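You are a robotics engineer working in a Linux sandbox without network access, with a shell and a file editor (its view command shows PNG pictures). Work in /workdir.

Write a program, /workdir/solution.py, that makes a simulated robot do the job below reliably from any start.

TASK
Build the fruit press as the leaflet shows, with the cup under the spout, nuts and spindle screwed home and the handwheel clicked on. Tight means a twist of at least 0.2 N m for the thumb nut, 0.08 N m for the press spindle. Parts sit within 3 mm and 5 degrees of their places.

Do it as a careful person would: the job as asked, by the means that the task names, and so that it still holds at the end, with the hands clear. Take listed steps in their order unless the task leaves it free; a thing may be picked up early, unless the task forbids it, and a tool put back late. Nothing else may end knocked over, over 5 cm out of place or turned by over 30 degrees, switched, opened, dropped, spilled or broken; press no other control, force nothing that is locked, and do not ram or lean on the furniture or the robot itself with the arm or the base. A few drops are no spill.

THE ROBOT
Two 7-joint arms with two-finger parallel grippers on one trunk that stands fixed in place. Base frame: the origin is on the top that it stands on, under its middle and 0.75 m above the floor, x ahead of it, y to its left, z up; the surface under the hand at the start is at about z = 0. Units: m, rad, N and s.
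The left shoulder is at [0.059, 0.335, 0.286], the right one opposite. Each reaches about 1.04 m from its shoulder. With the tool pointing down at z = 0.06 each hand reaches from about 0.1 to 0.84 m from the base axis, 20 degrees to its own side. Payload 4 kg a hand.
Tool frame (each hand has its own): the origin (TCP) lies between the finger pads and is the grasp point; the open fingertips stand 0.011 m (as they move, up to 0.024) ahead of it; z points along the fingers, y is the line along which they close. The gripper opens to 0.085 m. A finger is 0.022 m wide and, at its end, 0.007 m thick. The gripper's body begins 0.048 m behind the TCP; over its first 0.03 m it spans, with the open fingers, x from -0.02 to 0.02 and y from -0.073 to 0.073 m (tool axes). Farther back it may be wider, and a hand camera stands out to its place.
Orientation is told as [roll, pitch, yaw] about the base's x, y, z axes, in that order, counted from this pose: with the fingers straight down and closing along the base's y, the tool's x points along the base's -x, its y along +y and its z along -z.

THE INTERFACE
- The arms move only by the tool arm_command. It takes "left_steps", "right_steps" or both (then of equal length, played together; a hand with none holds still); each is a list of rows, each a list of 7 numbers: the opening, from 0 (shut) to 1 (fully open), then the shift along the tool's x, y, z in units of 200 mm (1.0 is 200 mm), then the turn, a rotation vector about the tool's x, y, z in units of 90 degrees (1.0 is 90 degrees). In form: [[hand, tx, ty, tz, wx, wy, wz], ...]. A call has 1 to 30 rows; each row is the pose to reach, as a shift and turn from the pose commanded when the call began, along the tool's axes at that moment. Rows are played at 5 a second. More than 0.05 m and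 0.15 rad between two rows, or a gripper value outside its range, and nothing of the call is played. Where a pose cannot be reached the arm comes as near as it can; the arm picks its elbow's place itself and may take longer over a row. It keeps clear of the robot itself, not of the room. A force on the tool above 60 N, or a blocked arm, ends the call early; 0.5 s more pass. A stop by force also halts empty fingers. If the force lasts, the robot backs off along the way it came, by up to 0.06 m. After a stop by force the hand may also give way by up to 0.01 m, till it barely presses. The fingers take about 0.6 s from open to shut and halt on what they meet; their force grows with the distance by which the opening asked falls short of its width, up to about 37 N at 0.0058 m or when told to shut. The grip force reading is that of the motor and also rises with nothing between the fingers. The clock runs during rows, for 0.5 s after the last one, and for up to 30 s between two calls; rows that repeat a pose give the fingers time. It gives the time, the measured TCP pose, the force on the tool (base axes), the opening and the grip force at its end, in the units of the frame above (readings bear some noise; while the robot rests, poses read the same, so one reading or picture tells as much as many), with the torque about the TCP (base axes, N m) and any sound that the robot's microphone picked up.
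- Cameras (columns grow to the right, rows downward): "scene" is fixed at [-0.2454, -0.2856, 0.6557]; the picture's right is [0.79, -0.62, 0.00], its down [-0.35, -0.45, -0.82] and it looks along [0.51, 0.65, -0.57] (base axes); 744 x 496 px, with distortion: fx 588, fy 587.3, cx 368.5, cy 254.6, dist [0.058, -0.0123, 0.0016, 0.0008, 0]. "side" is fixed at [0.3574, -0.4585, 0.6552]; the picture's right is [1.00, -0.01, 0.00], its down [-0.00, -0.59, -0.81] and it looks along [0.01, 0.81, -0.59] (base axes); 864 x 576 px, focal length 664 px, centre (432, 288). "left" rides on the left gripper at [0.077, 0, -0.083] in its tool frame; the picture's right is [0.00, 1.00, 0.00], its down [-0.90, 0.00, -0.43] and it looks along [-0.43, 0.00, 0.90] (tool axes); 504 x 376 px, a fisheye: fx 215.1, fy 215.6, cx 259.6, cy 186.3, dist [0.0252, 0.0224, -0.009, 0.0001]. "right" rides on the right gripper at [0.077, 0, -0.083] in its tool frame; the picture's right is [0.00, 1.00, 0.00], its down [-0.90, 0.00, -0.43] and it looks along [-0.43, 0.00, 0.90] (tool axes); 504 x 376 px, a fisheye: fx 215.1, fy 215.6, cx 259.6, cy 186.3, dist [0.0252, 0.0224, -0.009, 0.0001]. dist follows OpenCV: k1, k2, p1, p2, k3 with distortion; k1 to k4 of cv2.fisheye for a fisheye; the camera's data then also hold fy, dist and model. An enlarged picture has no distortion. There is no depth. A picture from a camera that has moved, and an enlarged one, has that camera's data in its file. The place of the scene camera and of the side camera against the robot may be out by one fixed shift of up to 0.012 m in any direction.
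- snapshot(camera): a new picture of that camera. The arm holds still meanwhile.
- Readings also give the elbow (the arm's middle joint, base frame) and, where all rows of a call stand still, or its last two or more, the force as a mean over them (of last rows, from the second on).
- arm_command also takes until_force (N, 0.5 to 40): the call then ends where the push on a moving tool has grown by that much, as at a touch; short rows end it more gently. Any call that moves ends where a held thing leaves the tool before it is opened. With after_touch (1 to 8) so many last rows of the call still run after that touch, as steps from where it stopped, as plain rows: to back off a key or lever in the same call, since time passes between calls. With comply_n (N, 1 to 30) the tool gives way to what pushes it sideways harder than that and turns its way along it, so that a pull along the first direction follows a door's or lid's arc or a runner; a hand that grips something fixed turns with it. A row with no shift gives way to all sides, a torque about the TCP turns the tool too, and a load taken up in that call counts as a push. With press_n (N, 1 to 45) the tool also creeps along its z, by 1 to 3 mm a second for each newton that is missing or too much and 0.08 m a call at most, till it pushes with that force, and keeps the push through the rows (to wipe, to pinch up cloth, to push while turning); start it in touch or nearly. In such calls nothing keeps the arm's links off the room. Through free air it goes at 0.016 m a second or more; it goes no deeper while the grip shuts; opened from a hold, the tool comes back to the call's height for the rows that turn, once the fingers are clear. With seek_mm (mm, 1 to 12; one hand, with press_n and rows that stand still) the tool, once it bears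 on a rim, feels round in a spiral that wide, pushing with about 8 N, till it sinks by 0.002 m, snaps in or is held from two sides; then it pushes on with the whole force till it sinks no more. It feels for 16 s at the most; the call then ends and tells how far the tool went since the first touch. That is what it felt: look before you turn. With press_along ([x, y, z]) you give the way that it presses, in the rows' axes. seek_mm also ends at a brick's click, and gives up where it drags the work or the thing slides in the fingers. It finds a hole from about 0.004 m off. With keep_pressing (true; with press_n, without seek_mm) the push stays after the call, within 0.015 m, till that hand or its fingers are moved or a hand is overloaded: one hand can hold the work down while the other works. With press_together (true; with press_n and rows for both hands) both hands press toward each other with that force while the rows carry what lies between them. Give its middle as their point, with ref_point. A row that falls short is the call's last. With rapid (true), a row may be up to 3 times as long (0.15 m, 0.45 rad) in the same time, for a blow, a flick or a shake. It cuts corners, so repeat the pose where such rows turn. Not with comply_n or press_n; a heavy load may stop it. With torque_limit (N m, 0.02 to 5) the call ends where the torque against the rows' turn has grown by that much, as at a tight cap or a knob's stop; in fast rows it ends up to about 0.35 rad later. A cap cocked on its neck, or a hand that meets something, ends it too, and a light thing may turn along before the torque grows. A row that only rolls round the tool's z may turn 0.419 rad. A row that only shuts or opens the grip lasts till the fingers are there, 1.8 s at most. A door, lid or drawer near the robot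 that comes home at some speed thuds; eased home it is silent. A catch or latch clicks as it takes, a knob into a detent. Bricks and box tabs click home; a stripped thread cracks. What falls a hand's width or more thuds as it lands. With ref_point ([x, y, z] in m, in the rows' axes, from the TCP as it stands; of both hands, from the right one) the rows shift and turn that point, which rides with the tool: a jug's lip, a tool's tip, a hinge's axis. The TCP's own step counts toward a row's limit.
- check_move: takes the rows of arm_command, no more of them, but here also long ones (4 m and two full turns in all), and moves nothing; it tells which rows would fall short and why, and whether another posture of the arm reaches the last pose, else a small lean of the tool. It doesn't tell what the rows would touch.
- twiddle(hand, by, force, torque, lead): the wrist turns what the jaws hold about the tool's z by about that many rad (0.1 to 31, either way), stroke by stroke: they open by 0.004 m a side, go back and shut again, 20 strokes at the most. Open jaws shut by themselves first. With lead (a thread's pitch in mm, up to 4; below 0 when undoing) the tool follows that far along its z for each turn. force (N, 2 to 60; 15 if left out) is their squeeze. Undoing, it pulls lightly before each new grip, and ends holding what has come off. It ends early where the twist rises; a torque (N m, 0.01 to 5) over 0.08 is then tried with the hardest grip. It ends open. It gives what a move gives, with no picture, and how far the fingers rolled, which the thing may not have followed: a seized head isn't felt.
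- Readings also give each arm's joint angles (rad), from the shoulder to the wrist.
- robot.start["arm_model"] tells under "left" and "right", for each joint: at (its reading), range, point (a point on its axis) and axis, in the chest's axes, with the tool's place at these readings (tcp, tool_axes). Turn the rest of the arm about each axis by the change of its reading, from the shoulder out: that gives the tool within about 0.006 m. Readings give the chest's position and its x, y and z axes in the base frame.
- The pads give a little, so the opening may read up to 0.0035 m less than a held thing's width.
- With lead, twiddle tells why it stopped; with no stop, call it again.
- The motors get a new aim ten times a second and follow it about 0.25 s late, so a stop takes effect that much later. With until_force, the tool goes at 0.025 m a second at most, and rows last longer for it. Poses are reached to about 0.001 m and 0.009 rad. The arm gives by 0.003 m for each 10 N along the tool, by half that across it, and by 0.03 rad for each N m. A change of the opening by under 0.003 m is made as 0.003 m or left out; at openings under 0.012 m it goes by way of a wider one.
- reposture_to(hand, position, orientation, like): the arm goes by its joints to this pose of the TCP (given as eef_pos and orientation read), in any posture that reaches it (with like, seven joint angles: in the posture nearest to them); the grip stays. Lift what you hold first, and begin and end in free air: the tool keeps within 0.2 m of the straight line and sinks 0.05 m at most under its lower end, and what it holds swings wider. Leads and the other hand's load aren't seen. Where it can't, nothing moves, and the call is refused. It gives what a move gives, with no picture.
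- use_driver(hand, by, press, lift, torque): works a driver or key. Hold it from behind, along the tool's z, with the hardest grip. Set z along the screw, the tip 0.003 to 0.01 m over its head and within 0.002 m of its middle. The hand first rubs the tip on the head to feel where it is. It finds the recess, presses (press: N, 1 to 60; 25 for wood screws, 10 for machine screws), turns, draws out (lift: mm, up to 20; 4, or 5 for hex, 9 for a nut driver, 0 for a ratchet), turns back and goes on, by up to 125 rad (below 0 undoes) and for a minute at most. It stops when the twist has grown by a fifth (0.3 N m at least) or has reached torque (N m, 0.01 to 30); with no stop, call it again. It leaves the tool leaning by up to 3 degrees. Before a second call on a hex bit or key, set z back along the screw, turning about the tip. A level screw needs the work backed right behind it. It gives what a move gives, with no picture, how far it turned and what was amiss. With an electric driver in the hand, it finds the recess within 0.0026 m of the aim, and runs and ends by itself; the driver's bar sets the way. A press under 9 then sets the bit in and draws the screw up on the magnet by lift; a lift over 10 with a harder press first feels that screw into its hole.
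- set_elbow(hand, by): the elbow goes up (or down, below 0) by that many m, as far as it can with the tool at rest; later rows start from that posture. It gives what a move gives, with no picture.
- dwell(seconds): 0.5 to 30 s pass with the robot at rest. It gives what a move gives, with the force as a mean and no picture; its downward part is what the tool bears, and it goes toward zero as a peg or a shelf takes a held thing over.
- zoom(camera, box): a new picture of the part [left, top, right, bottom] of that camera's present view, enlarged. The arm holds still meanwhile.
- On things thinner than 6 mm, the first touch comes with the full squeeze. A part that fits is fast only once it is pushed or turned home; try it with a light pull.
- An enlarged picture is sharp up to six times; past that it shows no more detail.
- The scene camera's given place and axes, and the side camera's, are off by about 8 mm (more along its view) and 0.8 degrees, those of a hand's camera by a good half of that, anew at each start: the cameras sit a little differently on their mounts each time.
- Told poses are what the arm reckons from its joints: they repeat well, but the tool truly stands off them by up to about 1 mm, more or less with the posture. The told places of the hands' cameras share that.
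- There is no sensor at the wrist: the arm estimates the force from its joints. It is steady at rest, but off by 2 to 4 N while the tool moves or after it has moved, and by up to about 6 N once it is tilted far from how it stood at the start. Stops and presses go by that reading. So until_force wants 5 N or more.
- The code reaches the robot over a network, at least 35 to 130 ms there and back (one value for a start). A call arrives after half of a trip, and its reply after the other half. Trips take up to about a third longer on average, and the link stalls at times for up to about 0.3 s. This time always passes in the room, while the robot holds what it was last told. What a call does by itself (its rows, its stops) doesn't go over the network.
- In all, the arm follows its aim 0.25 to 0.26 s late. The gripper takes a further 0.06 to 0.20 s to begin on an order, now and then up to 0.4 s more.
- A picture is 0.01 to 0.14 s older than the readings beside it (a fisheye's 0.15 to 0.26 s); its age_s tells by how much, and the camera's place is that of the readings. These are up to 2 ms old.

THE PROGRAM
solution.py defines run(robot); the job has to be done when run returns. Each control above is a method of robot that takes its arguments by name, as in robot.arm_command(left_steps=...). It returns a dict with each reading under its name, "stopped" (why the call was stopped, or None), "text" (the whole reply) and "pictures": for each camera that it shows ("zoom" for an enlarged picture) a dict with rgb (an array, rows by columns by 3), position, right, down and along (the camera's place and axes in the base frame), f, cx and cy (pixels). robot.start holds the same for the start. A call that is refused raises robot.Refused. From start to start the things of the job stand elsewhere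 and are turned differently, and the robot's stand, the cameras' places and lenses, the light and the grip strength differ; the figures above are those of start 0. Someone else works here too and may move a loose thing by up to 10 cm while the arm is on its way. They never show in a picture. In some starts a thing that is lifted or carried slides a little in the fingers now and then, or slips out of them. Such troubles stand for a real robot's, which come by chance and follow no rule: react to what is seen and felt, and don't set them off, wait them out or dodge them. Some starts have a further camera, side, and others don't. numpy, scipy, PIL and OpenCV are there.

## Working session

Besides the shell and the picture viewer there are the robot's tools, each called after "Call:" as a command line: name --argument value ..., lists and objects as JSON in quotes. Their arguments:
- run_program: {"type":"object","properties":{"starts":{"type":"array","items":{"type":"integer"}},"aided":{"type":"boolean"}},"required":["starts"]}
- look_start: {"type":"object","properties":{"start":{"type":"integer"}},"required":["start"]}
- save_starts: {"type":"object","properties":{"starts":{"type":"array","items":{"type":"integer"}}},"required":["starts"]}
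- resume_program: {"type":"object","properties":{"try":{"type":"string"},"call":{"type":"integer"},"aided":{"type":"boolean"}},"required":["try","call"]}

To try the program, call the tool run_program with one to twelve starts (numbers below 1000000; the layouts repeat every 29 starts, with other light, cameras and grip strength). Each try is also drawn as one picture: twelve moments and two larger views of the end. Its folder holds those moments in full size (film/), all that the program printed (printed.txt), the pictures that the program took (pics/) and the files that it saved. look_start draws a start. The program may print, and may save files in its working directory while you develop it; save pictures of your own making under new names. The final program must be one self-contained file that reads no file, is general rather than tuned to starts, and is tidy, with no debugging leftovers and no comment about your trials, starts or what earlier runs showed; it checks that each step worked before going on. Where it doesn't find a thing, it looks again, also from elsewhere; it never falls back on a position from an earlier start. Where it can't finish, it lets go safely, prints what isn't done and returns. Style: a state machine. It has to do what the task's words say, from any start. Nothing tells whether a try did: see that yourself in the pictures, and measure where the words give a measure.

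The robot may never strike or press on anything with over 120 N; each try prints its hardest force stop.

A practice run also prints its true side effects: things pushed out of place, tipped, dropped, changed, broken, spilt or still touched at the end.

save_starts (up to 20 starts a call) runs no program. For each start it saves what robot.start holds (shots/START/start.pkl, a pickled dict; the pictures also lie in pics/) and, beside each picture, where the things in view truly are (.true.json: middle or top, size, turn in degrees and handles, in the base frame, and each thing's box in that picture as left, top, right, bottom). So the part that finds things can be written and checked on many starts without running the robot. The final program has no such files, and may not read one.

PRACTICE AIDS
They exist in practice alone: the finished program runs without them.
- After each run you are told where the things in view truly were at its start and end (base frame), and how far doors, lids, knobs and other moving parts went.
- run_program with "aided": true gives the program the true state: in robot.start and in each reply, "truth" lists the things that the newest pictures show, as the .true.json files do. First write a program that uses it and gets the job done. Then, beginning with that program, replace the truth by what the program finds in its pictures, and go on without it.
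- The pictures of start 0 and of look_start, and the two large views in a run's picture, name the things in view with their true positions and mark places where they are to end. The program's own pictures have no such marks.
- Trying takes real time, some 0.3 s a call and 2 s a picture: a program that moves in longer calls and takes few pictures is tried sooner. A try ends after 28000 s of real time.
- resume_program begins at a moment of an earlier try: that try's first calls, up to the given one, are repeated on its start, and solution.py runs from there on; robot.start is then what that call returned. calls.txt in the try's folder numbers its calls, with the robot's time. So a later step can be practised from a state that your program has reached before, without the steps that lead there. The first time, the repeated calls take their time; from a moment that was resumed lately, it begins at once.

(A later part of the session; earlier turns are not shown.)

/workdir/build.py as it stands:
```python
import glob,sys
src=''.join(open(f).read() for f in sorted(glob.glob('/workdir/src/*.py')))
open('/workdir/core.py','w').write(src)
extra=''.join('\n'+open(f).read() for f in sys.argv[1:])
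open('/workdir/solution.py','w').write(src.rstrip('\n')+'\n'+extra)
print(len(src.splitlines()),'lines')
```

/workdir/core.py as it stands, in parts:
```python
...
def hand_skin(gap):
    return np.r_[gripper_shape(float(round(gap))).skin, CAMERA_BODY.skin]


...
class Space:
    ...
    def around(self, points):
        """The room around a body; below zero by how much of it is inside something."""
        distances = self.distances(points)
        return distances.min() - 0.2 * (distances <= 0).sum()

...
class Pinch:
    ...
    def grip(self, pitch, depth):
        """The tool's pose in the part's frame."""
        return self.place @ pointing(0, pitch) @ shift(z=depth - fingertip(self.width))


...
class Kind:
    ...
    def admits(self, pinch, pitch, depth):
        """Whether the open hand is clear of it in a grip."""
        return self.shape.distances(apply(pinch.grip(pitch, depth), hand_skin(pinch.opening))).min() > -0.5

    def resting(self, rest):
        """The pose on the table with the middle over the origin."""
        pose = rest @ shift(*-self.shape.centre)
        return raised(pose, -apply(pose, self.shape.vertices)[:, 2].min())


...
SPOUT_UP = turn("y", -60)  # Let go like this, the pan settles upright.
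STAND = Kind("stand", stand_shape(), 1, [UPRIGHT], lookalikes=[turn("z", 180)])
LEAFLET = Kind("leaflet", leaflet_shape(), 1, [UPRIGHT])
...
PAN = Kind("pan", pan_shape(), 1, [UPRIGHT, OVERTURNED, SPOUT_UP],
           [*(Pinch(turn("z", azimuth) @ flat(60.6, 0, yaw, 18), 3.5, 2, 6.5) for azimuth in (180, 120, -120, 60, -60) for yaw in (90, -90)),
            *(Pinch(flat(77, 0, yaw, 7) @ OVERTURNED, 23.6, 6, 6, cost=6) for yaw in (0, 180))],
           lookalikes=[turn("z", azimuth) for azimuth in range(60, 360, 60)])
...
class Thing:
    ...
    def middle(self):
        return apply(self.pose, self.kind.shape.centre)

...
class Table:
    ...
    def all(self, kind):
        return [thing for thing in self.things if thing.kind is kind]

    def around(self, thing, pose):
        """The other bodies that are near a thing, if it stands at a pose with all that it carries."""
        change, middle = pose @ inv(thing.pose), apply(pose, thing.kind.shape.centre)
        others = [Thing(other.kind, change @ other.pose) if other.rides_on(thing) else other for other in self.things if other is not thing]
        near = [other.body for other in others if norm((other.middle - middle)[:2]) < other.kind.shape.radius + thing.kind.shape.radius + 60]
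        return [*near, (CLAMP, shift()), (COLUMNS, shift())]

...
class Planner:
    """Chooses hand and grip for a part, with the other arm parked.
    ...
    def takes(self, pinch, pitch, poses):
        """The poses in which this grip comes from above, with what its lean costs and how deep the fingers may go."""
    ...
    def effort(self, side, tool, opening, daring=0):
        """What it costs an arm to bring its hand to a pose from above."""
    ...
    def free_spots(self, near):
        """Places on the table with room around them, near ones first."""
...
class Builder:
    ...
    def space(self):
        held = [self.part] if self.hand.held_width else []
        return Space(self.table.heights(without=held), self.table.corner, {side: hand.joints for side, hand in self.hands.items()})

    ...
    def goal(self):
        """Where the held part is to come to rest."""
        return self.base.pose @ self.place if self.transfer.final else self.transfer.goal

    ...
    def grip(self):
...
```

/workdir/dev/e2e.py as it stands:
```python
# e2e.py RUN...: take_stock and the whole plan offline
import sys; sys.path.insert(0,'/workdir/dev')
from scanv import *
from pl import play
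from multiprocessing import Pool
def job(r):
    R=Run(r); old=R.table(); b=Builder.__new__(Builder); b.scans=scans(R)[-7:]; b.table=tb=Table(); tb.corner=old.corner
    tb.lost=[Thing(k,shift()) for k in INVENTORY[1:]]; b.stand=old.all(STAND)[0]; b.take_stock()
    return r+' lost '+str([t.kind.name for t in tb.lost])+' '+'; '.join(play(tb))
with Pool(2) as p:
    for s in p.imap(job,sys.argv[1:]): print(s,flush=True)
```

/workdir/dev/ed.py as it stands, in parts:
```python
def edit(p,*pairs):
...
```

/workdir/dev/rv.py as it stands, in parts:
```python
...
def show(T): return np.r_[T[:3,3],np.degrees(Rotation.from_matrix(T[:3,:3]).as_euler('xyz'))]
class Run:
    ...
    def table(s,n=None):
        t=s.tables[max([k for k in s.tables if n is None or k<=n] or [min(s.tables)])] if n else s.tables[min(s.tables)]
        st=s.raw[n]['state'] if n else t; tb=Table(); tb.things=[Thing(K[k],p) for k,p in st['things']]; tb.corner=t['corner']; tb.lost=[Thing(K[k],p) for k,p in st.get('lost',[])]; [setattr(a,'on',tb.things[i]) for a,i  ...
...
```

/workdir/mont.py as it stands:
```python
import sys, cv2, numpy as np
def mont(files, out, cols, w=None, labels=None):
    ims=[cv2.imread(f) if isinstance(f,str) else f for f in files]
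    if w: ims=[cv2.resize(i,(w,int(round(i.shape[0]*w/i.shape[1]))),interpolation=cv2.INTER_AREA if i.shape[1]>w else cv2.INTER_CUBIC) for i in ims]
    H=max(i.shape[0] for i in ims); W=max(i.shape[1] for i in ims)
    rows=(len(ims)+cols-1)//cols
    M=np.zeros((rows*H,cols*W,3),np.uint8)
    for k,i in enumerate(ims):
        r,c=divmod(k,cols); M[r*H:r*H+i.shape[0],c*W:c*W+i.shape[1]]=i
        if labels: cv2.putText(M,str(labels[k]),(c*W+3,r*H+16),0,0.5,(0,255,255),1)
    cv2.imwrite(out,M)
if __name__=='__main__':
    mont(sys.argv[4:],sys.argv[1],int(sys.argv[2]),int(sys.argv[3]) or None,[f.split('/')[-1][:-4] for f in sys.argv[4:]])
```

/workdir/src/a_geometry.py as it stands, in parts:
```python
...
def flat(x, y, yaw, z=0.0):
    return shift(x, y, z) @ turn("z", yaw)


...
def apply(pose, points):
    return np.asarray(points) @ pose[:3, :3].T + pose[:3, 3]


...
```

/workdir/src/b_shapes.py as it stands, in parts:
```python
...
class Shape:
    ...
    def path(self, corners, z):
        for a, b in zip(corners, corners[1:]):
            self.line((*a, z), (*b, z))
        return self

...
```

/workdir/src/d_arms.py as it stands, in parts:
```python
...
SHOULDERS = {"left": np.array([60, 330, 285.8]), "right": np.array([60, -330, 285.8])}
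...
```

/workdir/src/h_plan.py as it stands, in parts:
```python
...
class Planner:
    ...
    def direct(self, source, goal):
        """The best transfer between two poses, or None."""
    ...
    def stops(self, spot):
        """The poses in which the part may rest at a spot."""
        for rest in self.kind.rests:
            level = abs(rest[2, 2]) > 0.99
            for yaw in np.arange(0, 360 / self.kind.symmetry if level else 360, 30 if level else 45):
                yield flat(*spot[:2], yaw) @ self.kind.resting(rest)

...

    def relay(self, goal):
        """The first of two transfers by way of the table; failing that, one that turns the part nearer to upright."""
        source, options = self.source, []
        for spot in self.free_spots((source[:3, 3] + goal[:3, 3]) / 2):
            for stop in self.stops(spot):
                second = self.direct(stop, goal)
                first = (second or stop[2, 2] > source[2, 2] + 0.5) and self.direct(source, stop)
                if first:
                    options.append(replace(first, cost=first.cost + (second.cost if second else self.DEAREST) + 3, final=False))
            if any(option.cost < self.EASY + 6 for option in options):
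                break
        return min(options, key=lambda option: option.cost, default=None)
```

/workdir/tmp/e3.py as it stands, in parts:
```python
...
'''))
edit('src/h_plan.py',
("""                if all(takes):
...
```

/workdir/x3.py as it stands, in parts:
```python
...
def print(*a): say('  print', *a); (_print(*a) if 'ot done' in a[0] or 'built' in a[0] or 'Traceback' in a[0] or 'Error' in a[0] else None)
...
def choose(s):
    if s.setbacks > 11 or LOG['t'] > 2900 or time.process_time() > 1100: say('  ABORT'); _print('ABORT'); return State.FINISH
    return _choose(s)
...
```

```bash
cd /workdir; export OMP_NUM_THREADS=1 OPENCV_FOR_THREADS_NUM=1
sed -e "s/^DROP, MOST, DROP_SPAN, DROP_KINDS = .*/DROP, MOST, DROP_SPAN, DROP_KINDS = 1.0, 1, (0.2, 0.8), 'pan'/" -e "s/if s.setbacks > 11 or/if s.steps[1].done or s.setbacks > 7 or/" x3.py > x4.py
grep -n "DROP, MOST\|steps\[1\]" x4.py
python3 build.py x2.py x4.py; cat dev/sum.sh dev/ev.sh; grep -h "INJECT pan" runs/03[34]*/log.txt; for d in runs/03[34]*; do grep -l "INJECT pan" $d/log.txt; done; timeout 500 python3 dev/e2e.py runs/034_start31 2>&1 | tail -20
```

```text
3:DROP, MOST, DROP_SPAN, DROP_KINDS = 1.0, 1, (0.2, 0.8), 'pan'
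28:    if s.steps[1].done or s.setbacks > 7 or LOG['t'] > 2900 or time.process_time() > 1100: say('  ABORT'); _print('ABORT'); return State.FINISH
2076 lines
#!/bin/bash
# sum.sh RUNPREFIX : anomalies per start
for d in /workdir/runs/$1*; do echo "== $(basename $d) $(grep END $d/log.txt | cut -c1-24)"; 
awk '/ plan /{k=$5; n[k]++; if(n[k]>1||/RELAY/) printf "%s plan %s#%d %s%s; ",$1,k,n[k],$6,(/RELAY/?" RELAY":"")}
/EXC|REFUSED|FAIL|SEEK|INJECT|Error|SEARCH/{s=$0; gsub(/ +/," ",s); sub(/ c[0-9]+ cpu[0-9]+\]/,"",s); sub(/ d \[.*/,"",s); printf "%s; ",substr(s,1,90)}
/ adopt / && $1!=first && first!=""{printf "%s adopt %s %s %s; ",$1,$5,$6,$7} /TAKE_STOCK/{first=$1}
/ (measure|held|base) .* OK 0\.[5]/{printf "%s %s %s %s; ",$4,$5,$6,$8}' $d/log.txt | cut -c1-${2:-900}; echo; done
#!/bin/bash
# ev.sh RUN [from-pattern] [lines]: the main events after a pattern
awk -v p="${2:-INJECT}" '$0~p{on=1} on' /workdir/runs/*$1/log.txt | grep -E "INJECT|EXC|adopt|plan |FAIL|REFUSED|SEEK|SEARCH|REVIEW|views|stop .*limit|blocked|Error" | grep -v "print" | sed -E 's/ c[0-9]+ cpu/ /; s/ +/ /g; s/-0\. /0 /g; s/ 0\. / 0 /g; s/\.[0-9]( |\])/\1/g; s/ d \[[^]]*\]//; s/\. / /g' | cut -c1-${4:-150} | head -${3:-30}
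[258 c141 cpu91]   INJECT pan 0.09 [ 431.4  339.1   98.8   -0.     0.9 -142.9]
[318 c172 cpu97]   INJECT pan 0.76 [ 439.2  101.1  247.5    0.2    0.3 -168.2]
[259 c140 cpu93]   INJECT pan 0.88 [437.5 123.8 257.    0.1   0.1 167.4]
[311 c162 cpu108]   INJECT pan 0.48 [ 431.3  335.   258.9   -0.2    0.1 -129.4]
runs/034_start31/log.txt
runs/034_start34/log.txt
runs/034_start37/log.txt
runs/034_start31 lost [] cup r 2 w42 12/12; pan l 1 w3.5 0/0; stave r 3 w36 0/0; stave r 3 w36 0/0; stave r 1 w8 0/0; stave l 1 w8 0/0; stave l 1 w8 0/0; stave l 1 w8 0/0; hoop r 6 w12 0/0; plunger l 0 w18 0/0; yoke l 7 w30 0/0; nut r 0 w27.6 0/0; nut r 0 w27.6 0/0; spindle l 14 w28 6/6 RELAY; spindle l 11 w28 42/48; handwheel r 0 w55 0/0
```

Call:
run_program --starts '[31,34,37,7,12,16]' --aided true

```text
start 31: the program ran to its end; ended at 354 s after 192 calls; force stops 0; side effects: none; picture: runs/035_start31/film.png
truly, at the start (base frame, m): press stand middle [0.378, 0.026, 0.101], turned -86.0 degrees; juice cup middle [0.177, 0.328, 0.02], turned 174.0 degrees; juice pan middle [0.402, 0.354, 0.012], turned -51.0 degrees; oak stave middle [0.249, -0.131, 0.047], turned -96.0 degrees; oak stave middle [0.242, -0.203, 0.047], turned -96.0 degrees; oak stave middle [0.289, -0.135, 0.047], turned -96.0 degrees; oak stave middle [0.282, -0.207, 0.047], turned -96.0 degrees; oak stave middle [0.328, -0.139, 0.047], turned -96.0 degrees; oak stave middle [0.321, -0.211, 0.047], turned -96.0 degrees; basket hoop middle [0.194, 0.216, 0.008], turned -22.0 degrees; press plunger middle [0.449, -0.152, 0.039], turned -106.0 degrees; press yoke middle [0.23, 0.02, 0.01], turned -90.0 degrees; thumb nut middle [0.163, 0.084, 0.008], turned 57.0 degrees; thumb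 nut middle [0.15, 0.031, 0.008], turned -93.0 degrees; press spindle middle [0.131, -0.175, 0.014], turned 99.0 degrees; handwheel middle [0.61, -0.295, 0.009], turned 97.0 degrees
truly, at the end (base frame, m): press stand middle [0.378, 0.026, 0.101], turned -86.0 degrees; juice cup middle [0.312, 0.022, 0.033], turned -178.0 degrees; juice pan middle [0.396, 0.026, 0.072], turned -86.0 degrees; oak stave middle [0.249, -0.131, 0.047], turned -96.0 degrees; oak stave middle [0.242, -0.203, 0.047], turned -96.0 degrees; oak stave middle [0.289, -0.135, 0.047], turned -96.0 degrees; oak stave middle [0.282, -0.207, 0.047], turned -96.0 degrees; oak stave middle [0.328, -0.139, 0.047], turned -96.0 degrees; oak stave middle [0.321, -0.211, 0.047], turned -96.0 degrees; basket hoop middle [0.194, 0.216, 0.008], turned -22.0 degrees; press plunger middle [0.449, -0.152, 0.039], turned -106.0 degrees; press yoke middle [0.23, 0.02, 0.01], turned -90.0 degrees; thumb nut middle [0.163, 0.084, 0.008], turned 57.0 degrees; thumb nut middle [0.15, 0.031, 0.008], turned -93.0 degrees; press spindle middle [0.131, -0.175, 0.014], turned 99.0 degrees; handwheel middle [0.61, -0.295, 0.009], turned 97.0 degrees
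ABORT
Not done: stave 1, stave 2, stave 3, stave 4, stave 5, stave 6, hoop, plunger, yoke, thumb nut 1, thumb nut 2, spindle, handwheel

start 34: the program ran to its end; ended at 399 s after 201 calls; force stops 0; side effects: none; picture: runs/035_start34/film.png
truly, at the start (base frame, m): press stand middle [0.407, 0.072, 0.101], turned -87.0 degrees; juice cup middle [0.194, 0.294, 0.02], turned -131.0 degrees; juice pan middle [0.447, 0.364, 0.012], turned 140.0 degrees; oak stave middle [0.262, -0.158, 0.047], turned -95.0 degrees; oak stave middle [0.256, -0.23, 0.047], turned -95.0 degrees; oak stave middle [0.302, -0.162, 0.047], turned -95.0 degrees; oak stave middle [0.296, -0.233, 0.047], turned -95.0 degrees; oak stave middle [0.342, -0.165, 0.047], turned -95.0 degrees; oak stave middle [0.336, -0.237, 0.047], turned -95.0 degrees; basket hoop middle [0.158, 0.15, 0.008], turned -81.0 degrees; press plunger middle [0.447, -0.131, 0.039], turned -91.0 degrees; press yoke middle [0.154, -0.106, 0.01], turned -109.0 degrees; thumb nut middle [0.164, 0.04, 0.008], turned -141.0 degrees; thumb nut middle [0.269, 0.036, 0.008], turned 114.0 degrees; press spindle middle [0.493, -0.244, 0.014], turned -35.0 degrees; handwheel middle [0.56, -0.362, 0.009], turned 116.0 degrees
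truly, at the end (base frame, m): press stand middle [0.407, 0.072, 0.101], turned -87.0 degrees; juice cup middle [0.341, 0.068, 0.033], turned -151.0 degrees; juice pan middle [0.424, 0.073, 0.072], turned -86.0 degrees; oak stave middle [0.262, -0.158, 0.047], turned -95.0 degrees; oak stave middle [0.256, -0.23, 0.047], turned -95.0 degrees; oak stave middle [0.302, -0.162, 0.047], turned -95.0 degrees; oak stave middle [0.296, -0.233, 0.047], turned -95.0 degrees; oak stave middle [0.342, -0.165, 0.047], turned -95.0 degrees; oak stave middle [0.336, -0.237, 0.047], turned -95.0 degrees; basket hoop middle [0.158, 0.15, 0.008], turned -81.0 degrees; press plunger middle [0.447, -0.131, 0.039], turned -91.0 degrees; press yoke middle [0.154, -0.106, 0.01], turned -109.0 degrees; thumb nut middle [0.164, 0.04, 0.008], turned -141.0 degrees; thumb nut middle [0.269, 0.036, 0.008], turned 114.0 degrees; press spindle middle [0.493, -0.244, 0.014], turned -35.0 degrees; handwheel middle [0.56, -0.362, 0.009], turned 116.0 degrees
ABORT
Not done: stave 1, stave 2, stave 3, stave 4, stave 5, stave 6, hoop, plunger, yoke, thumb nut 1, thumb nut 2, spindle, handwheel

start 37: the program ran to its end; ended at 754 s after 368 calls; force stops 0; side effects: none; picture: runs/035_start37/film.png
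truly, at the start (base frame, m): press stand middle [0.394, 0.22, 0.101], turned -93.0 degrees; juice cup middle [0.107, 0.473, 0.02], turned -171.0 degrees; juice pan middle [0.4, 0.428, 0.012], turned 9.0 degrees; oak stave middle [0.255, 0.004, 0.047], turned -97.0 degrees; oak stave middle [0.247, -0.068, 0.047], turned -97.0 degrees; oak stave middle [0.295, -0.001, 0.047], turned -97.0 degrees; oak stave middle [0.286, -0.072, 0.047], turned -97.0 degrees; oak stave middle [0.335, -0.005, 0.047], turned -97.0 degrees; oak stave middle [0.326, -0.077, 0.047], turned -97.0 degrees; basket hoop middle [0.408, 0.603, 0.008], turned 80.0 degrees; press plunger middle [0.426, 0.025, 0.039], turned -81.0 degrees; press yoke middle [0.111, 0.173, 0.01], turned -97.0 degrees; thumb nut middle [0.227, 0.156, 0.008], turned 4.0 degrees; thumb nut middle [0.247, 0.425, 0.008], turned -171.0 degrees; press spindle middle [0.482, -0.157, 0.014], turned 172.0 degrees; handwheel middle [0.562, -0.083, 0.009], turned -70.0 degrees
truly, at the end (base frame, m): press stand middle [0.394, 0.22, 0.101], turned -93.0 degrees; juice cup middle [0.329, 0.224, 0.033], turned 97.0 degrees; juice pan middle [0.411, 0.22, 0.072], turned -92.0 degrees; oak stave middle [0.255, 0.004, 0.047], turned -97.0 degrees; oak stave middle [0.247, -0.068, 0.047], turned -97.0 degrees; oak stave middle [0.295, -0.001, 0.047], turned -97.0 degrees; oak stave middle [0.286, -0.072, 0.047], turned -97.0 degrees; oak stave middle [0.335, -0.005, 0.047], turned -97.0 degrees; oak stave middle [0.326, -0.077, 0.047], turned -97.0 degrees; basket hoop middle [0.408, 0.603, 0.008], turned 80.0 degrees; press plunger middle [0.426, 0.025, 0.039], turned -81.0 degrees; press yoke middle [0.111, 0.173, 0.01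], turned -97.0 degrees; thumb nut middle [0.227, 0.156, 0.008], turned 4.0 degrees; thumb nut middle [0.247, 0.425, 0.008], turned -171.0 degrees; press spindle middle [0.482, -0.157, 0.014], turned 172.0 degrees; handwheel middle [0.562, -0.083, 0.009], turned -70.0 degrees
ABORT
Not done: stave 1, stave 2, stave 3, stave 4, stave 5, stave 6, hoop, plunger, yoke, thumb nut 1, thumb nut 2, spindle, handwheel

start 7: the program ran to its end; ended at 354 s after 191 calls; force stops 0; side effects: none; picture: runs/035_start7/film.png
truly, at the start (base frame, m): press stand middle [0.403, 0.033, 0.101], turned -83.0 degrees; juice cup middle [0.281, 0.362, 0.02], turned 170.0 degrees; juice pan middle [0.428, 0.291, 0.012], turned 150.0 degrees; oak stave middle [0.203, -0.181, 0.047], turned -82.0 degrees; oak stave middle [0.213, -0.252, 0.047], turned -82.0 degrees; oak stave middle [0.243, -0.175, 0.047], turned -82.0 degrees; oak stave middle [0.252, -0.247, 0.047], turned -82.0 degrees; oak stave middle [0.282, -0.17, 0.047], turned -82.0 degrees; oak stave middle [0.292, -0.241, 0.047], turned -82.0 degrees; basket hoop middle [0.152, 0.206, 0.008], turned -4.0 degrees; press plunger middle [0.442, -0.146, 0.039], turned -1.0 degrees; press yoke middle [0.168, 0.033, 0.01], turned 167.0 degrees; thumb nut middle [0.259, 0.105, 0.008], turned -110.0 degrees; thumb nut middle [0.125, -0.056, 0.008], turned 140.0 degrees; press spindle middle [0.374, -0.191, 0.014], turned -92.0 degrees; handwheel middle [0.511, -0.323, 0.009], turned -123.0 degrees
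truly, at the end (base frame, m): press stand middle [0.403, 0.033, 0.101], turned -83.0 degrees; juice cup middle [0.338, 0.026, 0.033], turned 117.0 degrees; juice pan middle [0.42, 0.034, 0.072], turned -83.0 degrees; oak stave middle [0.203, -0.181, 0.047], turned -82.0 degrees; oak stave middle [0.213, -0.252, 0.047], turned -82.0 degrees; oak stave middle [0.243, -0.175, 0.047], turned -82.0 degrees; oak stave middle [0.252, -0.247, 0.047], turned -82.0 degrees; oak stave middle [0.282, -0.17, 0.047], turned -82.0 degrees; oak stave middle [0.292, -0.241, 0.047], turned -82.0 degrees; basket hoop middle [0.152, 0.206, 0.008], turned -4.0 degrees; press plunger middle [0.442, -0.146, 0.039], turned -1.0 degrees; press yoke middle [0.168, 0.033, 0.01], turned 167.0 degrees; thumb nut middle [0.259, 0.105, 0.008], turned -110.0 degrees; thumb nut middle [0.125, -0.056, 0.008], turned 140.0 degrees; press spindle middle [0.374, -0.191, 0.014], turned -92.0 degrees; handwheel middle [0.511, -0.323, 0.009], turned -123.0 degrees
ABORT
Not done: stave 1, stave 2, stave 3, stave 4, stave 5, stave 6, hoop, plunger, yoke, thumb nut 1, thumb nut 2, spindle, handwheel

start 12: the program ran to its end; ended at 399 s after 196 calls; force stops 0; side effects: none; picture: runs/035_start12/film.png
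truly, at the start (base frame, m): press stand middle [0.34, 0.014, 0.101], turned -4.0 degrees; juice cup middle [0.143, 0.099, 0.02], turned 91.0 degrees; juice pan middle [0.407, 0.209, 0.012], turned -85.0 degrees; oak stave middle [0.215, -0.16, 0.047], turned -94.0 degrees; oak stave middle [0.21, -0.232, 0.047], turned -94.0 degrees; oak stave middle [0.255, -0.163, 0.047], turned -94.0 degrees; oak stave middle [0.25, -0.235, 0.047], turned -94.0 degrees; oak stave middle [0.295, -0.165, 0.047], turned -94.0 degrees; oak stave middle [0.29, -0.237, 0.047], turned -94.0 degrees; basket hoop middle [0.2, 0.252, 0.008], turned -177.0 degrees; press plunger middle [0.424, -0.172, 0.039], turned -170.0 degrees; press yoke middle [0.12, -0.065, 0.01], turned -102.0 degrees; thumb nut middle [0.282, 0.376, 0.008], turned -44.0 degrees; thumb nut middle [0.352, -0.323, 0.008], turned -173.0 degrees; press spindle middle [0.237, -0.311, 0.014], turned -175.0 degrees; handwheel middle [0.567, -0.36, 0.009], turned -120.0 degrees
truly, at the end (base frame, m): press stand middle [0.34, 0.014, 0.101], turned -4.0 degrees; juice cup middle [0.335, -0.052, 0.033], turned 79.0 degrees; juice pan middle [0.341, 0.03, 0.072], turned -4.0 degrees; oak stave middle [0.215, -0.16, 0.047], turned -94.0 degrees; oak stave middle [0.21, -0.232, 0.047], turned -94.0 degrees; oak stave middle [0.255, -0.163, 0.047], turned -94.0 degrees; oak stave middle [0.25, -0.235, 0.047], turned -94.0 degrees; oak stave middle [0.295, -0.165, 0.047], turned -94.0 degrees; oak stave middle [0.29, -0.237, 0.047], turned -94.0 degrees; basket hoop middle [0.2, 0.252, 0.008], turned -177.0 degrees; press plunger middle [0.424, -0.172, 0.039], turned -170.0 degrees; press yoke middle [0.12, -0.065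, 0.01], turned -102.0 degrees; thumb nut middle [0.282, 0.376, 0.008], turned -44.0 degrees; thumb nut middle [0.352, -0.323, 0.008], turned -173.0 degrees; press spindle middle [0.237, -0.311, 0.014], turned -175.0 degrees; handwheel middle [0.567, -0.36, 0.009], turned -120.0 degrees
ABORT
Not done: stave 1, stave 2, stave 3, stave 4, stave 5, stave 6, hoop, plunger, yoke, thumb nut 1, thumb nut 2, spindle, handwheel

start 16: the program ran to its end; ended at 490 s after 186 calls; force stops 0; side effects: none; picture: runs/035_start16/film.png
truly, at the start (base frame, m): press stand middle [0.396, 0.024, 0.101], turned -89.0 degrees; juice cup middle [0.111, 0.145, 0.02], turned 97.0 degrees; juice pan middle [0.378, 0.23, 0.012], turned -90.0 degrees; oak stave middle [0.254, -0.142, 0.047], turned -95.0 degrees; oak stave middle [0.248, -0.214, 0.047], turned -95.0 degrees; oak stave middle [0.294, -0.145, 0.047], turned -95.0 degrees; oak stave middle [0.288, -0.217, 0.047], turned -95.0 degrees; oak stave middle [0.334, -0.149, 0.047], turned -95.0 degrees; oak stave middle [0.327, -0.221, 0.047], turned -95.0 degrees; basket hoop middle [0.217, 0.304, 0.008], turned 29.0 degrees; press plunger middle [0.48, -0.401, 0.039], turned 94.0 degrees; press yoke middle [0.235, 0.039, 0.01], turned -79.0 degrees; thumb nut middle [0.467, -0.119, 0.008], turned 14.0 degrees; thumb nut middle [0.174, -0.253, 0.008], turned 151.0 degrees; press spindle middle [0.406, -0.115, 0.014], turned -12.0 degrees; handwheel middle [0.501, -0.284, 0.009], turned 23.0 degrees
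truly, at the end (base frame, m): press stand middle [0.396, 0.024, 0.101], turned -89.0 degrees; juice cup middle [0.331, 0.024, 0.033], turned 7.0 degrees; juice pan middle [0.464, 0.269, 0.012], turned 25.0 degrees; oak stave middle [0.254, -0.142, 0.047], turned -95.0 degrees; oak stave middle [0.248, -0.214, 0.047], turned -95.0 degrees; oak stave middle [0.294, -0.145, 0.047], turned -95.0 degrees; oak stave middle [0.288, -0.217, 0.047], turned -95.0 degrees; oak stave middle [0.334, -0.149, 0.047], turned -95.0 degrees; oak stave middle [0.327, -0.221, 0.047], turned -95.0 degrees; basket hoop middle [0.217, 0.304, 0.008], turned 29.0 degrees; press plunger middle [0.48, -0.401, 0.039], turned 94.0 degrees; press yoke middle [0.235, 0.039, 0.01], turned -79.0 degrees; thumb nut middle [0.467, -0.119, 0.008], turned 14.0 degrees; thumb nut middle [0.174, -0.253, 0.008], turned 151.0 degrees; press spindle middle [0.406, -0.115, 0.014], turned -12.0 degrees; handwheel middle [0.501, -0.284, 0.009], turned 23.0 degrees
Not done: pan, stave 1, stave 2, stave 3, stave 4, stave 5, stave 6, hoop, plunger, yoke, thumb nut 1, thumb nut 2, spindle, handwheel
```

```bash
cd /workdir; rm -rf runs/035*/pics; for s in 37 16; do echo == $s; bash dev/ev.sh 035_start$s INJECT 60 170; done
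```

```text
== 37
[254 85] INJECT pan 0.79 [ 430 264 303 0 0 -161]
[257 85] EXC Slipped injected
[257 85] REVIEW pan left [418 260 90 ]
[275 86] views [65, 66, 67]
[275 89] v67 many stand FAIL 0.52 (0.52 0.51 of 6) -> [424 219 -0 0 0 177]
[275 118] adopt True pan 0.90 [ 415 205 85 -178 3 152] next ['0.38', '0.37']
[275 138] plan pan cup right cost 3 w 42 lean 12 12 RELAY [ 326 223 14 0 0 -167] [ 221 313 0 0 0 -105 ]
[356 141] plan cup pan left cost 6 w 23 lean 4 0 RELAY [ 415 205 85 -178 3 152] [ 425 436 23 -180 0 -150 ]
[372 144] plan cup pan left cost 24 w 23 lean 21 24 RELAY [417 206 86 177 2 93 ] [417 419 23 180 0 90 ]
[384 146] plan cup pan left cost 6 w 23 lean 4 0 RELAY [417 206 86 178 -3 -27] [407 425 23 180 0 30 ]
[397 147] plan cup pan left cost 6 w 23 lean 4 0 RELAY [ 418 208 86 -178 3 152 ] [ 429 439 23 -180 0 -150 ]
[447 150] plan cup cup right cost 0 w 42 lean 0 0 [ 222 314 0 0 0 -105 ] [326 223 14 0 0 177]
[510 172] plan pan pan right cost 49 w 23 lean 36 84 RELAY [ 432 441 22 180 0 -148] [ 410 432 53 0 -60 -135 ]
[565 174] REFUSED reposture_to it found no way there; nothing moved [1.33, 0.92, -0.07, 0.64, 0.55, 1.18, 2.21] [1.25, 0.54, -0.04, 0.94, 0.28, 1.46, -0]
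[601 175] v94 measure pan FAIL 0.48 -> [ 409 430 53 0 -60 -133]
[601 175] REVIEW pan right [413 435 25 ]
[642 177] views [95, 96, 97]
[642 178] v97 many pan FAIL 0.44 -> [ 409 432 54 1 -59 -137]
[642 179] plan pan pan left cost 16 w 3 lean 40 24 [ 410 432 53 0 -60 -135 ] [424 219 60 0 0 177]
[661 180] v98 measure pan FAIL 0.47 (0.47 0.47 of 5) -> [ 410 432 53 0 -60 -136]
[661 180] EXC Setback the pan is not where it seemed to be
[663 180] REVIEW pan left [413 435 25 ]
[689 181] views [99, 100, 101]
[689 182] v101 many pan FAIL 0.42 -> [ 408 433 52 -2 -58 -135 ]
[689 185] adopt True pan 0.99 [ 402 423 -0 0 0 -135 ] next ['0.91', '0.85']
[689 186] plan pan pan left cost 1 w 3 lean 0 0 [ 402 423 -0 0 0 -135 ] [424 219 60 0 0 177]
== 16
[252 83] INJECT pan 0.56 [ 427 119 279 0 0 -179]
[255 83] EXC Slipped injected
[255 83] REVIEW pan right [415 119 90 ]
[277 84] views [59, 60, 61]
[277 87] adopt True pan 0.86 [469 258 22 180 0 114] next ['0.32', '0.31']
[277 99] EXC Setback no hand can take the pan to its place
[277 99] REVIEW pan left [464 269 25 ]
[316 100] views [62, 63, 64]
[316 112] EXC Setback no hand can take the pan to its place
[316 112] REVIEW pan left [464 269 25 ]
[359 113] views [65, 66, 67]
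[359 124] EXC Setback no hand can take the pan to its place
[359 124] REVIEW pan left [464 269 25 ]
[399 125] views [68, 69, 70]
[399 138] EXC Setback no hand can take the pan to its place
[399 138] REVIEW pan left [464 269 25 ]
[444 139] views [71, 72, 73]
[444 153] EXC Setback no hand can take the pan to its place
[444 153] REVIEW pan left [464 269 25 ]
[486 154] views [74, 75, 76]
```

View /workdir/runs/035_start16/film.png

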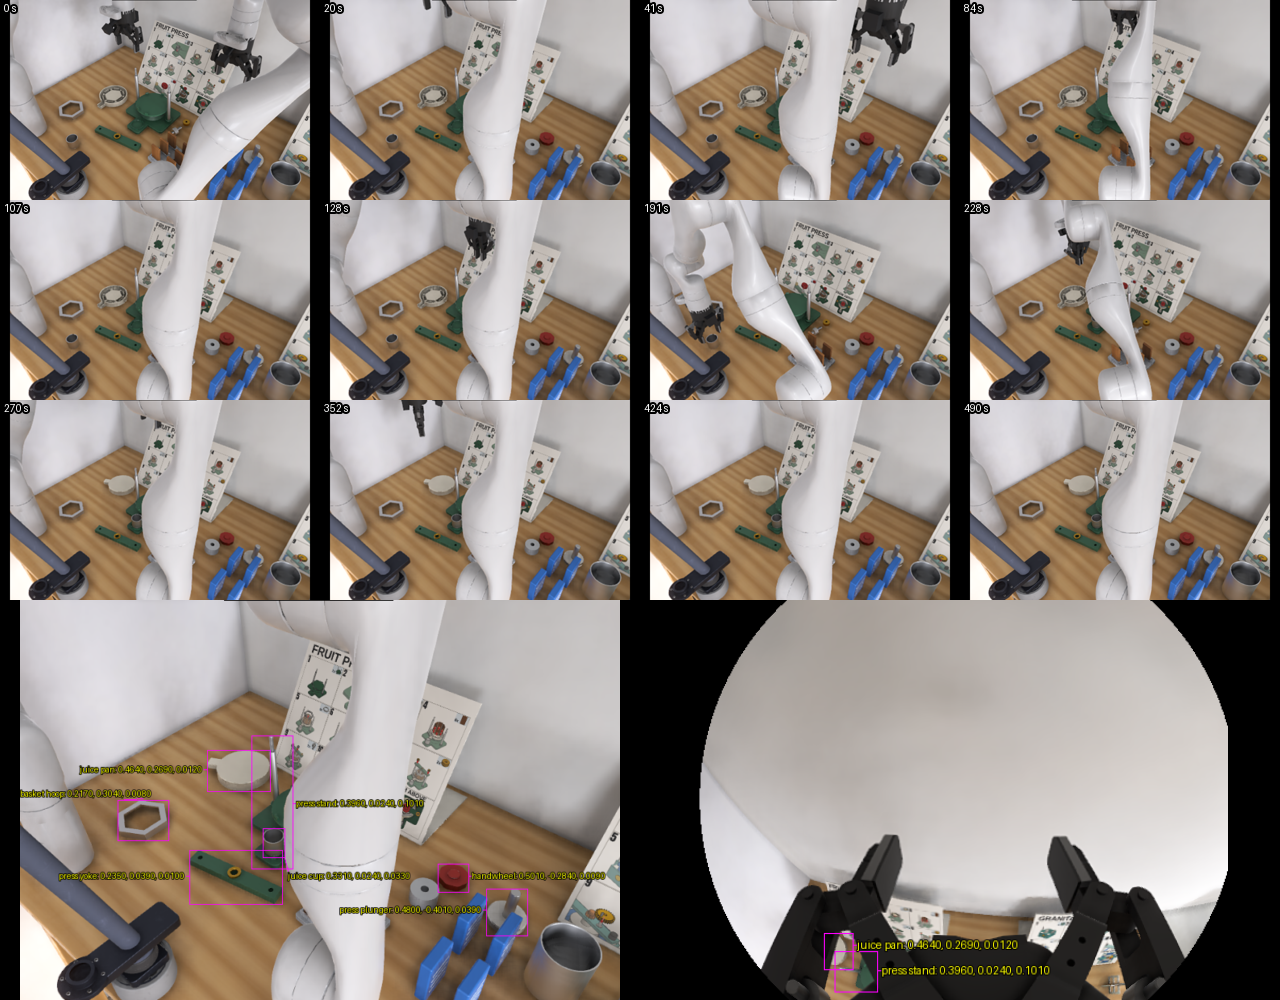

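```bash
cd /workdir; cat dev/pl.py; sed -n 1,60p dev/rv.py
```

```text
# pl.py RUN[:n] ... : plays the plan offline from a logged table
import sys,time; sys.path.insert(0,'/workdir/dev')
from rv import *
from multiprocessing import Pool
def play(tb,limit=40):
    b=Builder.__new__(Builder); b.table=tb; b.steps=leaflet_steps(); b.stand=tb.all(STAND)[0]; b.doubts=[]; b.searches=99; b.transfer=None; out=[]
    b.doubt=lambda p: State.CHOOSE
    import builtins, core; core.print=lambda *a: None
    for s in b.steps:
        b.step=s
        if b.base is None: break
        place=b.base.pose@s.place
        p=next((p for p in b.loose_parts() if p.kind is s.kind and p.on and p.is_at(place,4,6)),None)
        if p: s.part,s.done=p,True
    for _ in range(limit):
        try: r=b.choose()
        except Setback as e: out.append('SETBACK'); continue
        if r is State.FINISH: break
        if r is State.APPROACH:
            t=b.transfer; lean=lambda P: round(np.degrees(np.arccos(min(1,-(P@t.grip)[2,2]))))
            out.append(f"{b.part.kind.name} {t.side[0]} {t.cost:.0f} w{t.pinch.width:g} {lean(t.source)}/{lean(t.goal)}"+('' if t.final else ' RELAY'))
            b.part.pose=t.goal; b.part.on=None
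        if r in (State.SCREW,State.PRESS): b.complete('')
    return out
def job(a):
    r,_,n=a.partition(':'); t0=time.process_time(); out=play(Run(r).table(int(n) if n else None))
    return f'{a} {time.process_time()-t0:.0f}s: '+'; '.join(out)
if __name__=='__main__':
    with Pool(2) as p:
        for s in p.imap(job,sys.argv[1:]): print(s,flush=True)
"""helpers for looking at logged runs"""
import sys,pickle,glob,os; sys.path.insert(0,'/workdir'); sys.path.insert(0,'/workdir/dev')
from core import *
from mont import mont
np.set_printoptions(precision=2,suppress=True,linewidth=200)
K={k.name:k for k in (STAND,LEAFLET,RACK,HOLDER,CUP,PAN,STAVE,HOOP,PLUNGER,YOKE,NUT,SPINDLE,WHEEL)}
def folder(r): return r if os.path.isdir(r) else sorted(glob.glob(f'/workdir/runs/*{r}'))[-1]
def show(T): return np.r_[T[:3,3],np.degrees(Rotation.from_matrix(T[:3,:3]).as_euler('xyz'))]
class Run:
    def __init__(s,r):
        s.dir=folder(r); s.raw={}
        with open(s.dir+'/views.pkl','rb') as f:
            while True:
                try: d=pickle.load(f); s.raw[d['n']]=d
                except EOFError: break
        s.tables={int(os.path.basename(f)[5:-4]):pickle.load(open(f,'rb')) for f in glob.glob(s.dir+'/table*.pkl')}
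        t=s.tables[min(s.tables)]; s.L={h:Lens(t['lens'][h]) for h in t['lens']}
        for h in s.L: s.L[h].error=t['err'][h]
    def view(s,n):
        d=s.raw[n]; v=View.__new__(View); v.tool,v.gap,v.focal,v.middle,v.lens=d['tool'],d['gap'],d['focal'],d['middle'],s.L[d['side']]; v.rgb=cv2.imdecode(d['png'],1); v.side=d['side']; return v
    def table(s,n=None):
        t=s.tables[max([k for k in s.tables if n is None or k<=n] or [min(s.tables)])] if n else s.tables[min(s.tables)]
        st=s.raw[n]['state'] if n else t; tb=Table(); tb.things=[Thing(K[k],p) for k,p in st['things']]; tb.corner=t['corner']; tb.lost=[Thing(K[k],p) for k,p in st.get('lost',[])]; [setattr(a,'on',tb.things[i]) for a,i in zip(tb.things,st.get('on',[])) if i is not None]; tb.clutter=t['clutter'].astype(np.float32); return tb
PAL=np.uint8([dict(wood=(120,170,210),oak=(30,80,150),grey=(160,160,160),green=(40,140,40),red=(0,0,220),brass=(0,220,220),blue=(220,60,0))[t[0]] for t in TINTS])
def tintpic(v): return PAL[v.tints]
def bgr(v): return np.ascontiguousarray(v.rgb[...,::-1])
def draw(v,items,others=(),reach=1):
    im=bgr(v).copy()
    for shape,pose in items:
        oth=[o for o in [*others,*items,v.gripper] if o[1] is not pose]
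        m=Matches(v,shape,pose,reach,oth); ok=m.agreeing(pose)
        for u,k in zip(v.project(apply(pose,m.points)),ok): cv2.circle(im,tuple(int(a) for a in np.round(u*16)),14,(0,255,0) if k else (255,0,255),-1,cv2.LINE_AA,4)
    return im
if __name__=='__main__':
    # rv.py RUN n n n ... : logged overlays (or raw views); prefix t for tints
    R=Run(sys.argv[1]); ims=[]
    for a in sys.argv[2:]:
        n=int(a.lstrip('tr')); f=f'{R.dir}/v{n:03d}.jpg'
        ims.append(tintpic(R.view(n)) if a[0]=='t' else cv2.imread(f) if os.path.exists(f) and a[0]!='r' else bgr(R.view(n)))
    mont(ims,'/workdir/tmp/m.png',min(len(ims),3 if len(ims)<10 else 4),None if len(ims)<10 else 378,sys.argv[2:])
def mappic(tb):
    h=height_map([t.body for t in tb.things]); c=tb.clutter
    im=np.zeros((*MAP_SIZE,3),np.uint8); im[...,1]=np.where(h>0,70+h*.7,0).clip(0,255); im[...,2]=np.where(c>0,70+c,0).clip(0,255); im[...,0]=(c>200)*200
    r,q=cells_of(tb.corner); im[r]=255; im[:,q]=255
    return im[::-1,::-1][20:370,30:780].copy()
```

```bash
cd /workdir; export OMP_NUM_THREADS=1 OPENCV_FOR_THREADS_NUM=1; cat > tmp/t1.py <<'E'
import sys,time; sys.path.insert(0,'/workdir/dev')
from rv import *
tb=Run('035_start16').table(65); pan=tb.all(PAN)[0]; print(show(pan.pose), [ (t.kind.name,t.middle.round()) for t in tb.things if t.kind in (LEAFLET,STAND)])
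P=Planner(tb,pan)
for pinch in PAN.pinches[-2:]:
    for pitch in P.PITCHES:
        for c,d,pose in P.takes(pinch,pitch,[pan.pose]):
            g=pinch.grip(pitch,d)
            if PAN.admits(pinch,pitch,round(d)):
                print(PAN.pinches.index(pinch),pitch,'%.1f'%c,[round(P.effort(s,pose@g,pinch.opening),1) for s in SHOULDERS], round(P.space.around(apply(pose@g,hand_skin(pinch.opening))),1))
for spot in P.free_spots(pan.middle)[:4]:
    print(spot)
    for yaw in range(0,360,45):
        stop=flat(*spot[:2],yaw)@PAN.resting(SPOUT_UP); o=[]
        for pinch in PAN.pinches[-2:]:
            for pitch in (-48,-36,36,48):
                for c,d,pose in P.takes(pinch,pitch,[stop]):
                    g=pinch.grip(pitch,d); o.append((PAN.pinches.index(pinch),pitch,round(c),[round(P.effort(s,pose@g,pinch.opening),0) for s in SHOULDERS]))
        print('  ',yaw,[x for x in o if min(x[3])<99])
E
python3 tmp/t1.py
```

```text
[469.24 258.26  22.18 179.98   0.01 114.36] [('stand', array([396.,  24., 100.])), ('leaflet', array([620.,  22., 130.])), ('leaflet', array([ 618., -680.,  130.]))]
10 -60 8.8 [inf, inf] -30.6
10 -48 5.6 [inf, inf] -13.9
10 -36 3.2 [inf, inf] 5.7
10 -24 1.4 [inf, inf] 29.0
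10 -12 0.4 [np.float64(0.4), inf] 58.3
10 0 0.0 [np.float64(0.6), inf] 60.0
10 12 0.4 [np.float64(0.7), inf] 60.0
10 24 1.4 [np.float64(1.1), np.float64(0.4)] 60.0
10 36 3.2 [np.float64(1.9), np.float64(0.5)] 60.0
11 -36 3.2 [np.float64(0.1), np.float64(0.5)] 38.0
11 -24 1.4 [np.float64(0.2), np.float64(0.6)] 58.0
11 -12 0.4 [np.float64(0.2), inf] 60.0
11 0 0.0 [np.float64(0.3), inf] 60.0
11 12 0.4 [np.float64(0.5), inf] 60.0
11 24 1.4 [inf, inf] 60.0
11 36 3.2 [inf, inf] 46.4
11 48 5.6 [inf, inf] 24.7
11 60 8.8 [inf, inf] 9.6
[419.29 314.19   0.  ]
   0 []
   45 []
   90 []
   135 []
   180 []
   225 [(10, -48, 13, [np.float64(7.0), np.float64(4.0)]), (10, -36, 17, [np.float64(6.0), np.float64(4.0)]), (11, 36, 17, [np.float64(0.0), np.float64(0.0)]), (11, 48, 13, [np.float64(0.0), np.float64(0.0)])]
   270 []
   315 []
[434.29 224.19   0.  ]
   0 []
   45 []
   90 []
   135 []
   180 [(10, -36, 17, [inf, np.float64(32.0)]), (11, 36, 17, [inf, np.float64(31.0)])]
   225 [(10, -48, 13, [np.float64(19.0), np.float64(20.0)]), (10, -36, 17, [np.float64(17.0), np.float64(14.0)]), (11, 36, 17, [np.float64(10.0), np.float64(10.0)]), (11, 48, 13, [np.float64(15.0), np.float64(15.0)])]
   270 []
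   315 []
[509.29 344.19   0.  ]
   0 []
   45 []
   90 []
   135 []
   180 []
   225 [(10, -48, 13, [inf, np.float64(3.0)]), (10, -36, 17, [np.float64(8.0), np.float64(4.0)]), (11, 36, 17, [np.float64(0.0), np.float64(0.0)]), (11, 48, 13, [np.float64(0.0), np.float64(0.0)])]
   270 [(10, -48, 13, [np.float64(1.0), np.float64(1.0)]), (10, -36, 17, [np.float64(2.0), np.float64(2.0)]), (11, 36, 17, [np.float64(1.0), np.float64(0.0)]), (11, 48, 13, [np.float64(0.0), np.float64(0.0)])]
   315 []
[344.29 239.19   0.  ]
   0 []
   45 []
   90 []
   135 []
   180 []
   225 [(10, -48, 13, [np.float64(5.0), np.float64(5.0)]), (10, -36, 17, [np.float64(8.0), np.float64(9.0)]), (11, 36, 17, [np.float64(0.0), np.float64(0.0)]), (11, 48, 13, [np.float64(0.0), np.float64(0.0)])]
   270 [(10, -48, 13, [np.float64(22.0), np.float64(24.0)]), (10, -36, 17, [np.float64(38.0), np.float64(40.0)]), (11, 36, 17, [np.float64(36.0), np.float64(34.0)]), (11, 48, 13, [np.float64(19.0), np.float64(19.0)])]
   315 [(10, -48, 13, [inf, np.float64(18.0)]), (11, 48, 13, [inf, np.float64(18.0)])]
```

```bash
cd /workdir; export OMP_NUM_THREADS=1 OPENCV_FOR_THREADS_NUM=1; cat dev/ed.py; cat > tmp/e1.py <<'E'
import sys; sys.path.insert(0,'/workdir/dev')
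from ed import edit
edit('src/h_plan.py',
(('    def relay(self, goal):','        return min(options, key=lambda option: option.cost, default=None)'),
'''    def onward(self, stop, spot, goal):
        """What it costs to go on from a stop: to the goal, failing that to a rest nearer to upright than the source."""
        second, nearer = self.direct(stop, goal), self.source[2, 2] + 0.5
        if second or stop[2, 2] > nearer:
            return second.cost if second else self.DEAREST
        return 2 * self.DEAREST if any(self.direct(stop, later) for later in self.stops(spot) if later[2, 2] > nearer) else np.inf

    def relay(self, goal):
        """The first of several transfers by way of the table, or None."""
        options = []
        for spot in self.free_spots((self.source[:3, 3] + goal[:3, 3]) / 2):
            for stop in self.stops(spot):
                onward = self.onward(stop, spot, goal)
                first = onward < np.inf and self.direct(self.source, stop)
                if first:
                    options.append(replace(first, cost=first.cost + onward + 3, final=False))
            if any(option.cost < self.EASY + 6 for option in options):
                break
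'''))
E
python3 tmp/e1.py; tail -28 src/h_plan.py
```

```text
def edit(p,*pairs):
    p='/workdir/'+p; s=open(p).read()
    for old,new in pairs:
        if isinstance(old,tuple):
            a=s.index(old[0]); b=s.index(old[1],a) if old[1] else len(s); s=s[:a]+new+s[b:]
        else:
            assert s.count(old)==1,(p,old,s.count(old)); s=s.replace(old,new)
    open(p,'w').write(s)

    def away(self):
        """A transfer to the nearest free spot that will do, or None."""
        for spot in self.free_spots(self.source[:3, 3]):
            options = [option for option in (self.direct(self.source, stop) for stop in self.stops(spot)) if option]
            if options:
                return replace(min(options, key=lambda option: option.cost), final=False)
        return None

    def onward(self, stop, spot, goal):
        """What it costs to go on from a stop: to the goal, failing that to a rest nearer to upright than the source."""
        second, nearer = self.direct(stop, goal), self.source[2, 2] + 0.5
        if second or stop[2, 2] > nearer:
            return second.cost if second else self.DEAREST
        return 2 * self.DEAREST if any(self.direct(stop, later) for later in self.stops(spot) if later[2, 2] > nearer) else np.inf

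    def relay(self, goal):
        """The first of several transfers by way of the table, or None."""
        options = []
        for spot in self.free_spots((self.source[:3, 3] + goal[:3, 3]) / 2):
            for stop in self.stops(spot):
                onward = self.onward(stop, spot, goal)
                first = onward < np.inf and self.direct(self.source, stop)
                if first:
                    options.append(replace(first, cost=first.cost + onward + 3, final=False))
            if any(option.cost < self.EASY + 6 for option in options):
                break
        return min(options, key=lambda option: option.cost, default=None)
```

```bash
cd /workdir; export OMP_NUM_THREADS=1 OPENCV_FOR_THREADS_NUM=1; sed -i "s/^DROP, MOST, DROP_SPAN, DROP_KINDS = [0-9.]*,/DROP, MOST, DROP_SPAN, DROP_KINDS = 0.0,/" x3.py; python3 build.py x2.py x3.py; timeout 550 python3 dev/pl.py 035_start16:65 035_start37:90 034_start31 032_start35 | cut -c1-420
```

```text
2083 lines
035_start16:65 84s: pan l 129 w23.6 0/0 RELAY; pan r 48 w23.6 36/84 RELAY; pan l 12 w3.5 32/36; stave r 3 w36 0/0; stave r 3 w36 0/0; stave r 1 w8 0/0; stave l 1 w8 0/0; stave l 1 w8 0/0; stave l 1 w8 0/0; hoop r 8 w12 0/0; plunger r 0 w18 0/0; yoke r 0 w30 0/0; nut l 2 w27.6 0/0; nut l 0 w27.6 0/0; spindle l 21 w28 42/48; handwheel r 0 w55 0/0
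035_start37:90 64s: pan r 49 w23.6 36/84 RELAY; pan l 16 w3.5 40/24; stave r 3 w36 0/0; stave l 4 w36 0/0; stave r 0 w8 0/0; stave l 1 w8 0/0; stave l 1 w8 0/0; stave r 0 w8 0/0; hoop l 9 w12 0/0; plunger l 1 w18 0/0; yoke r 2 w30 12/12; nut r 0 w27.6 0/0; nut l 3 w27.6 12/12; spindle r 12 w28 30/60; handwheel l 0 w55 0/0
034_start31 11s: cup r 2 w42 12/12; pan l 1 w3.5 0/0; stave r 3 w36 0/0; stave r 3 w36 0/0; stave r 1 w8 0/0; stave l 1 w8 0/0; stave l 1 w8 0/0; stave l 1 w8 0/0; hoop r 6 w12 0/0; plunger l 0 w18 0/0; yoke l 7 w30 0/0; nut r 0 w27.6 0/0; nut r 0 w27.6 0/0; spindle l 14 w28 6/6 RELAY; spindle l 11 w28 42/48; handwheel r 0 w55 0/0
032_start35 8s: cup r 0 w42 0/0; pan l 5 w3.5 0/0; stave r 3 w36 0/0; stave r 3 w36 0/0; stave l 1 w8 0/0; stave l 0 w8 0/0; stave l 1 w8 0/0; stave l 1 w8 0/0; hoop r 8 w12 0/0; plunger r 0 w18 0/0; yoke r 1 w30 0/0; nut l 0 w27.6 0/0; nut r 0 w27.6 0/0; spindle l 12 w28 30/60; handwheel r 0 w55 0/0
```

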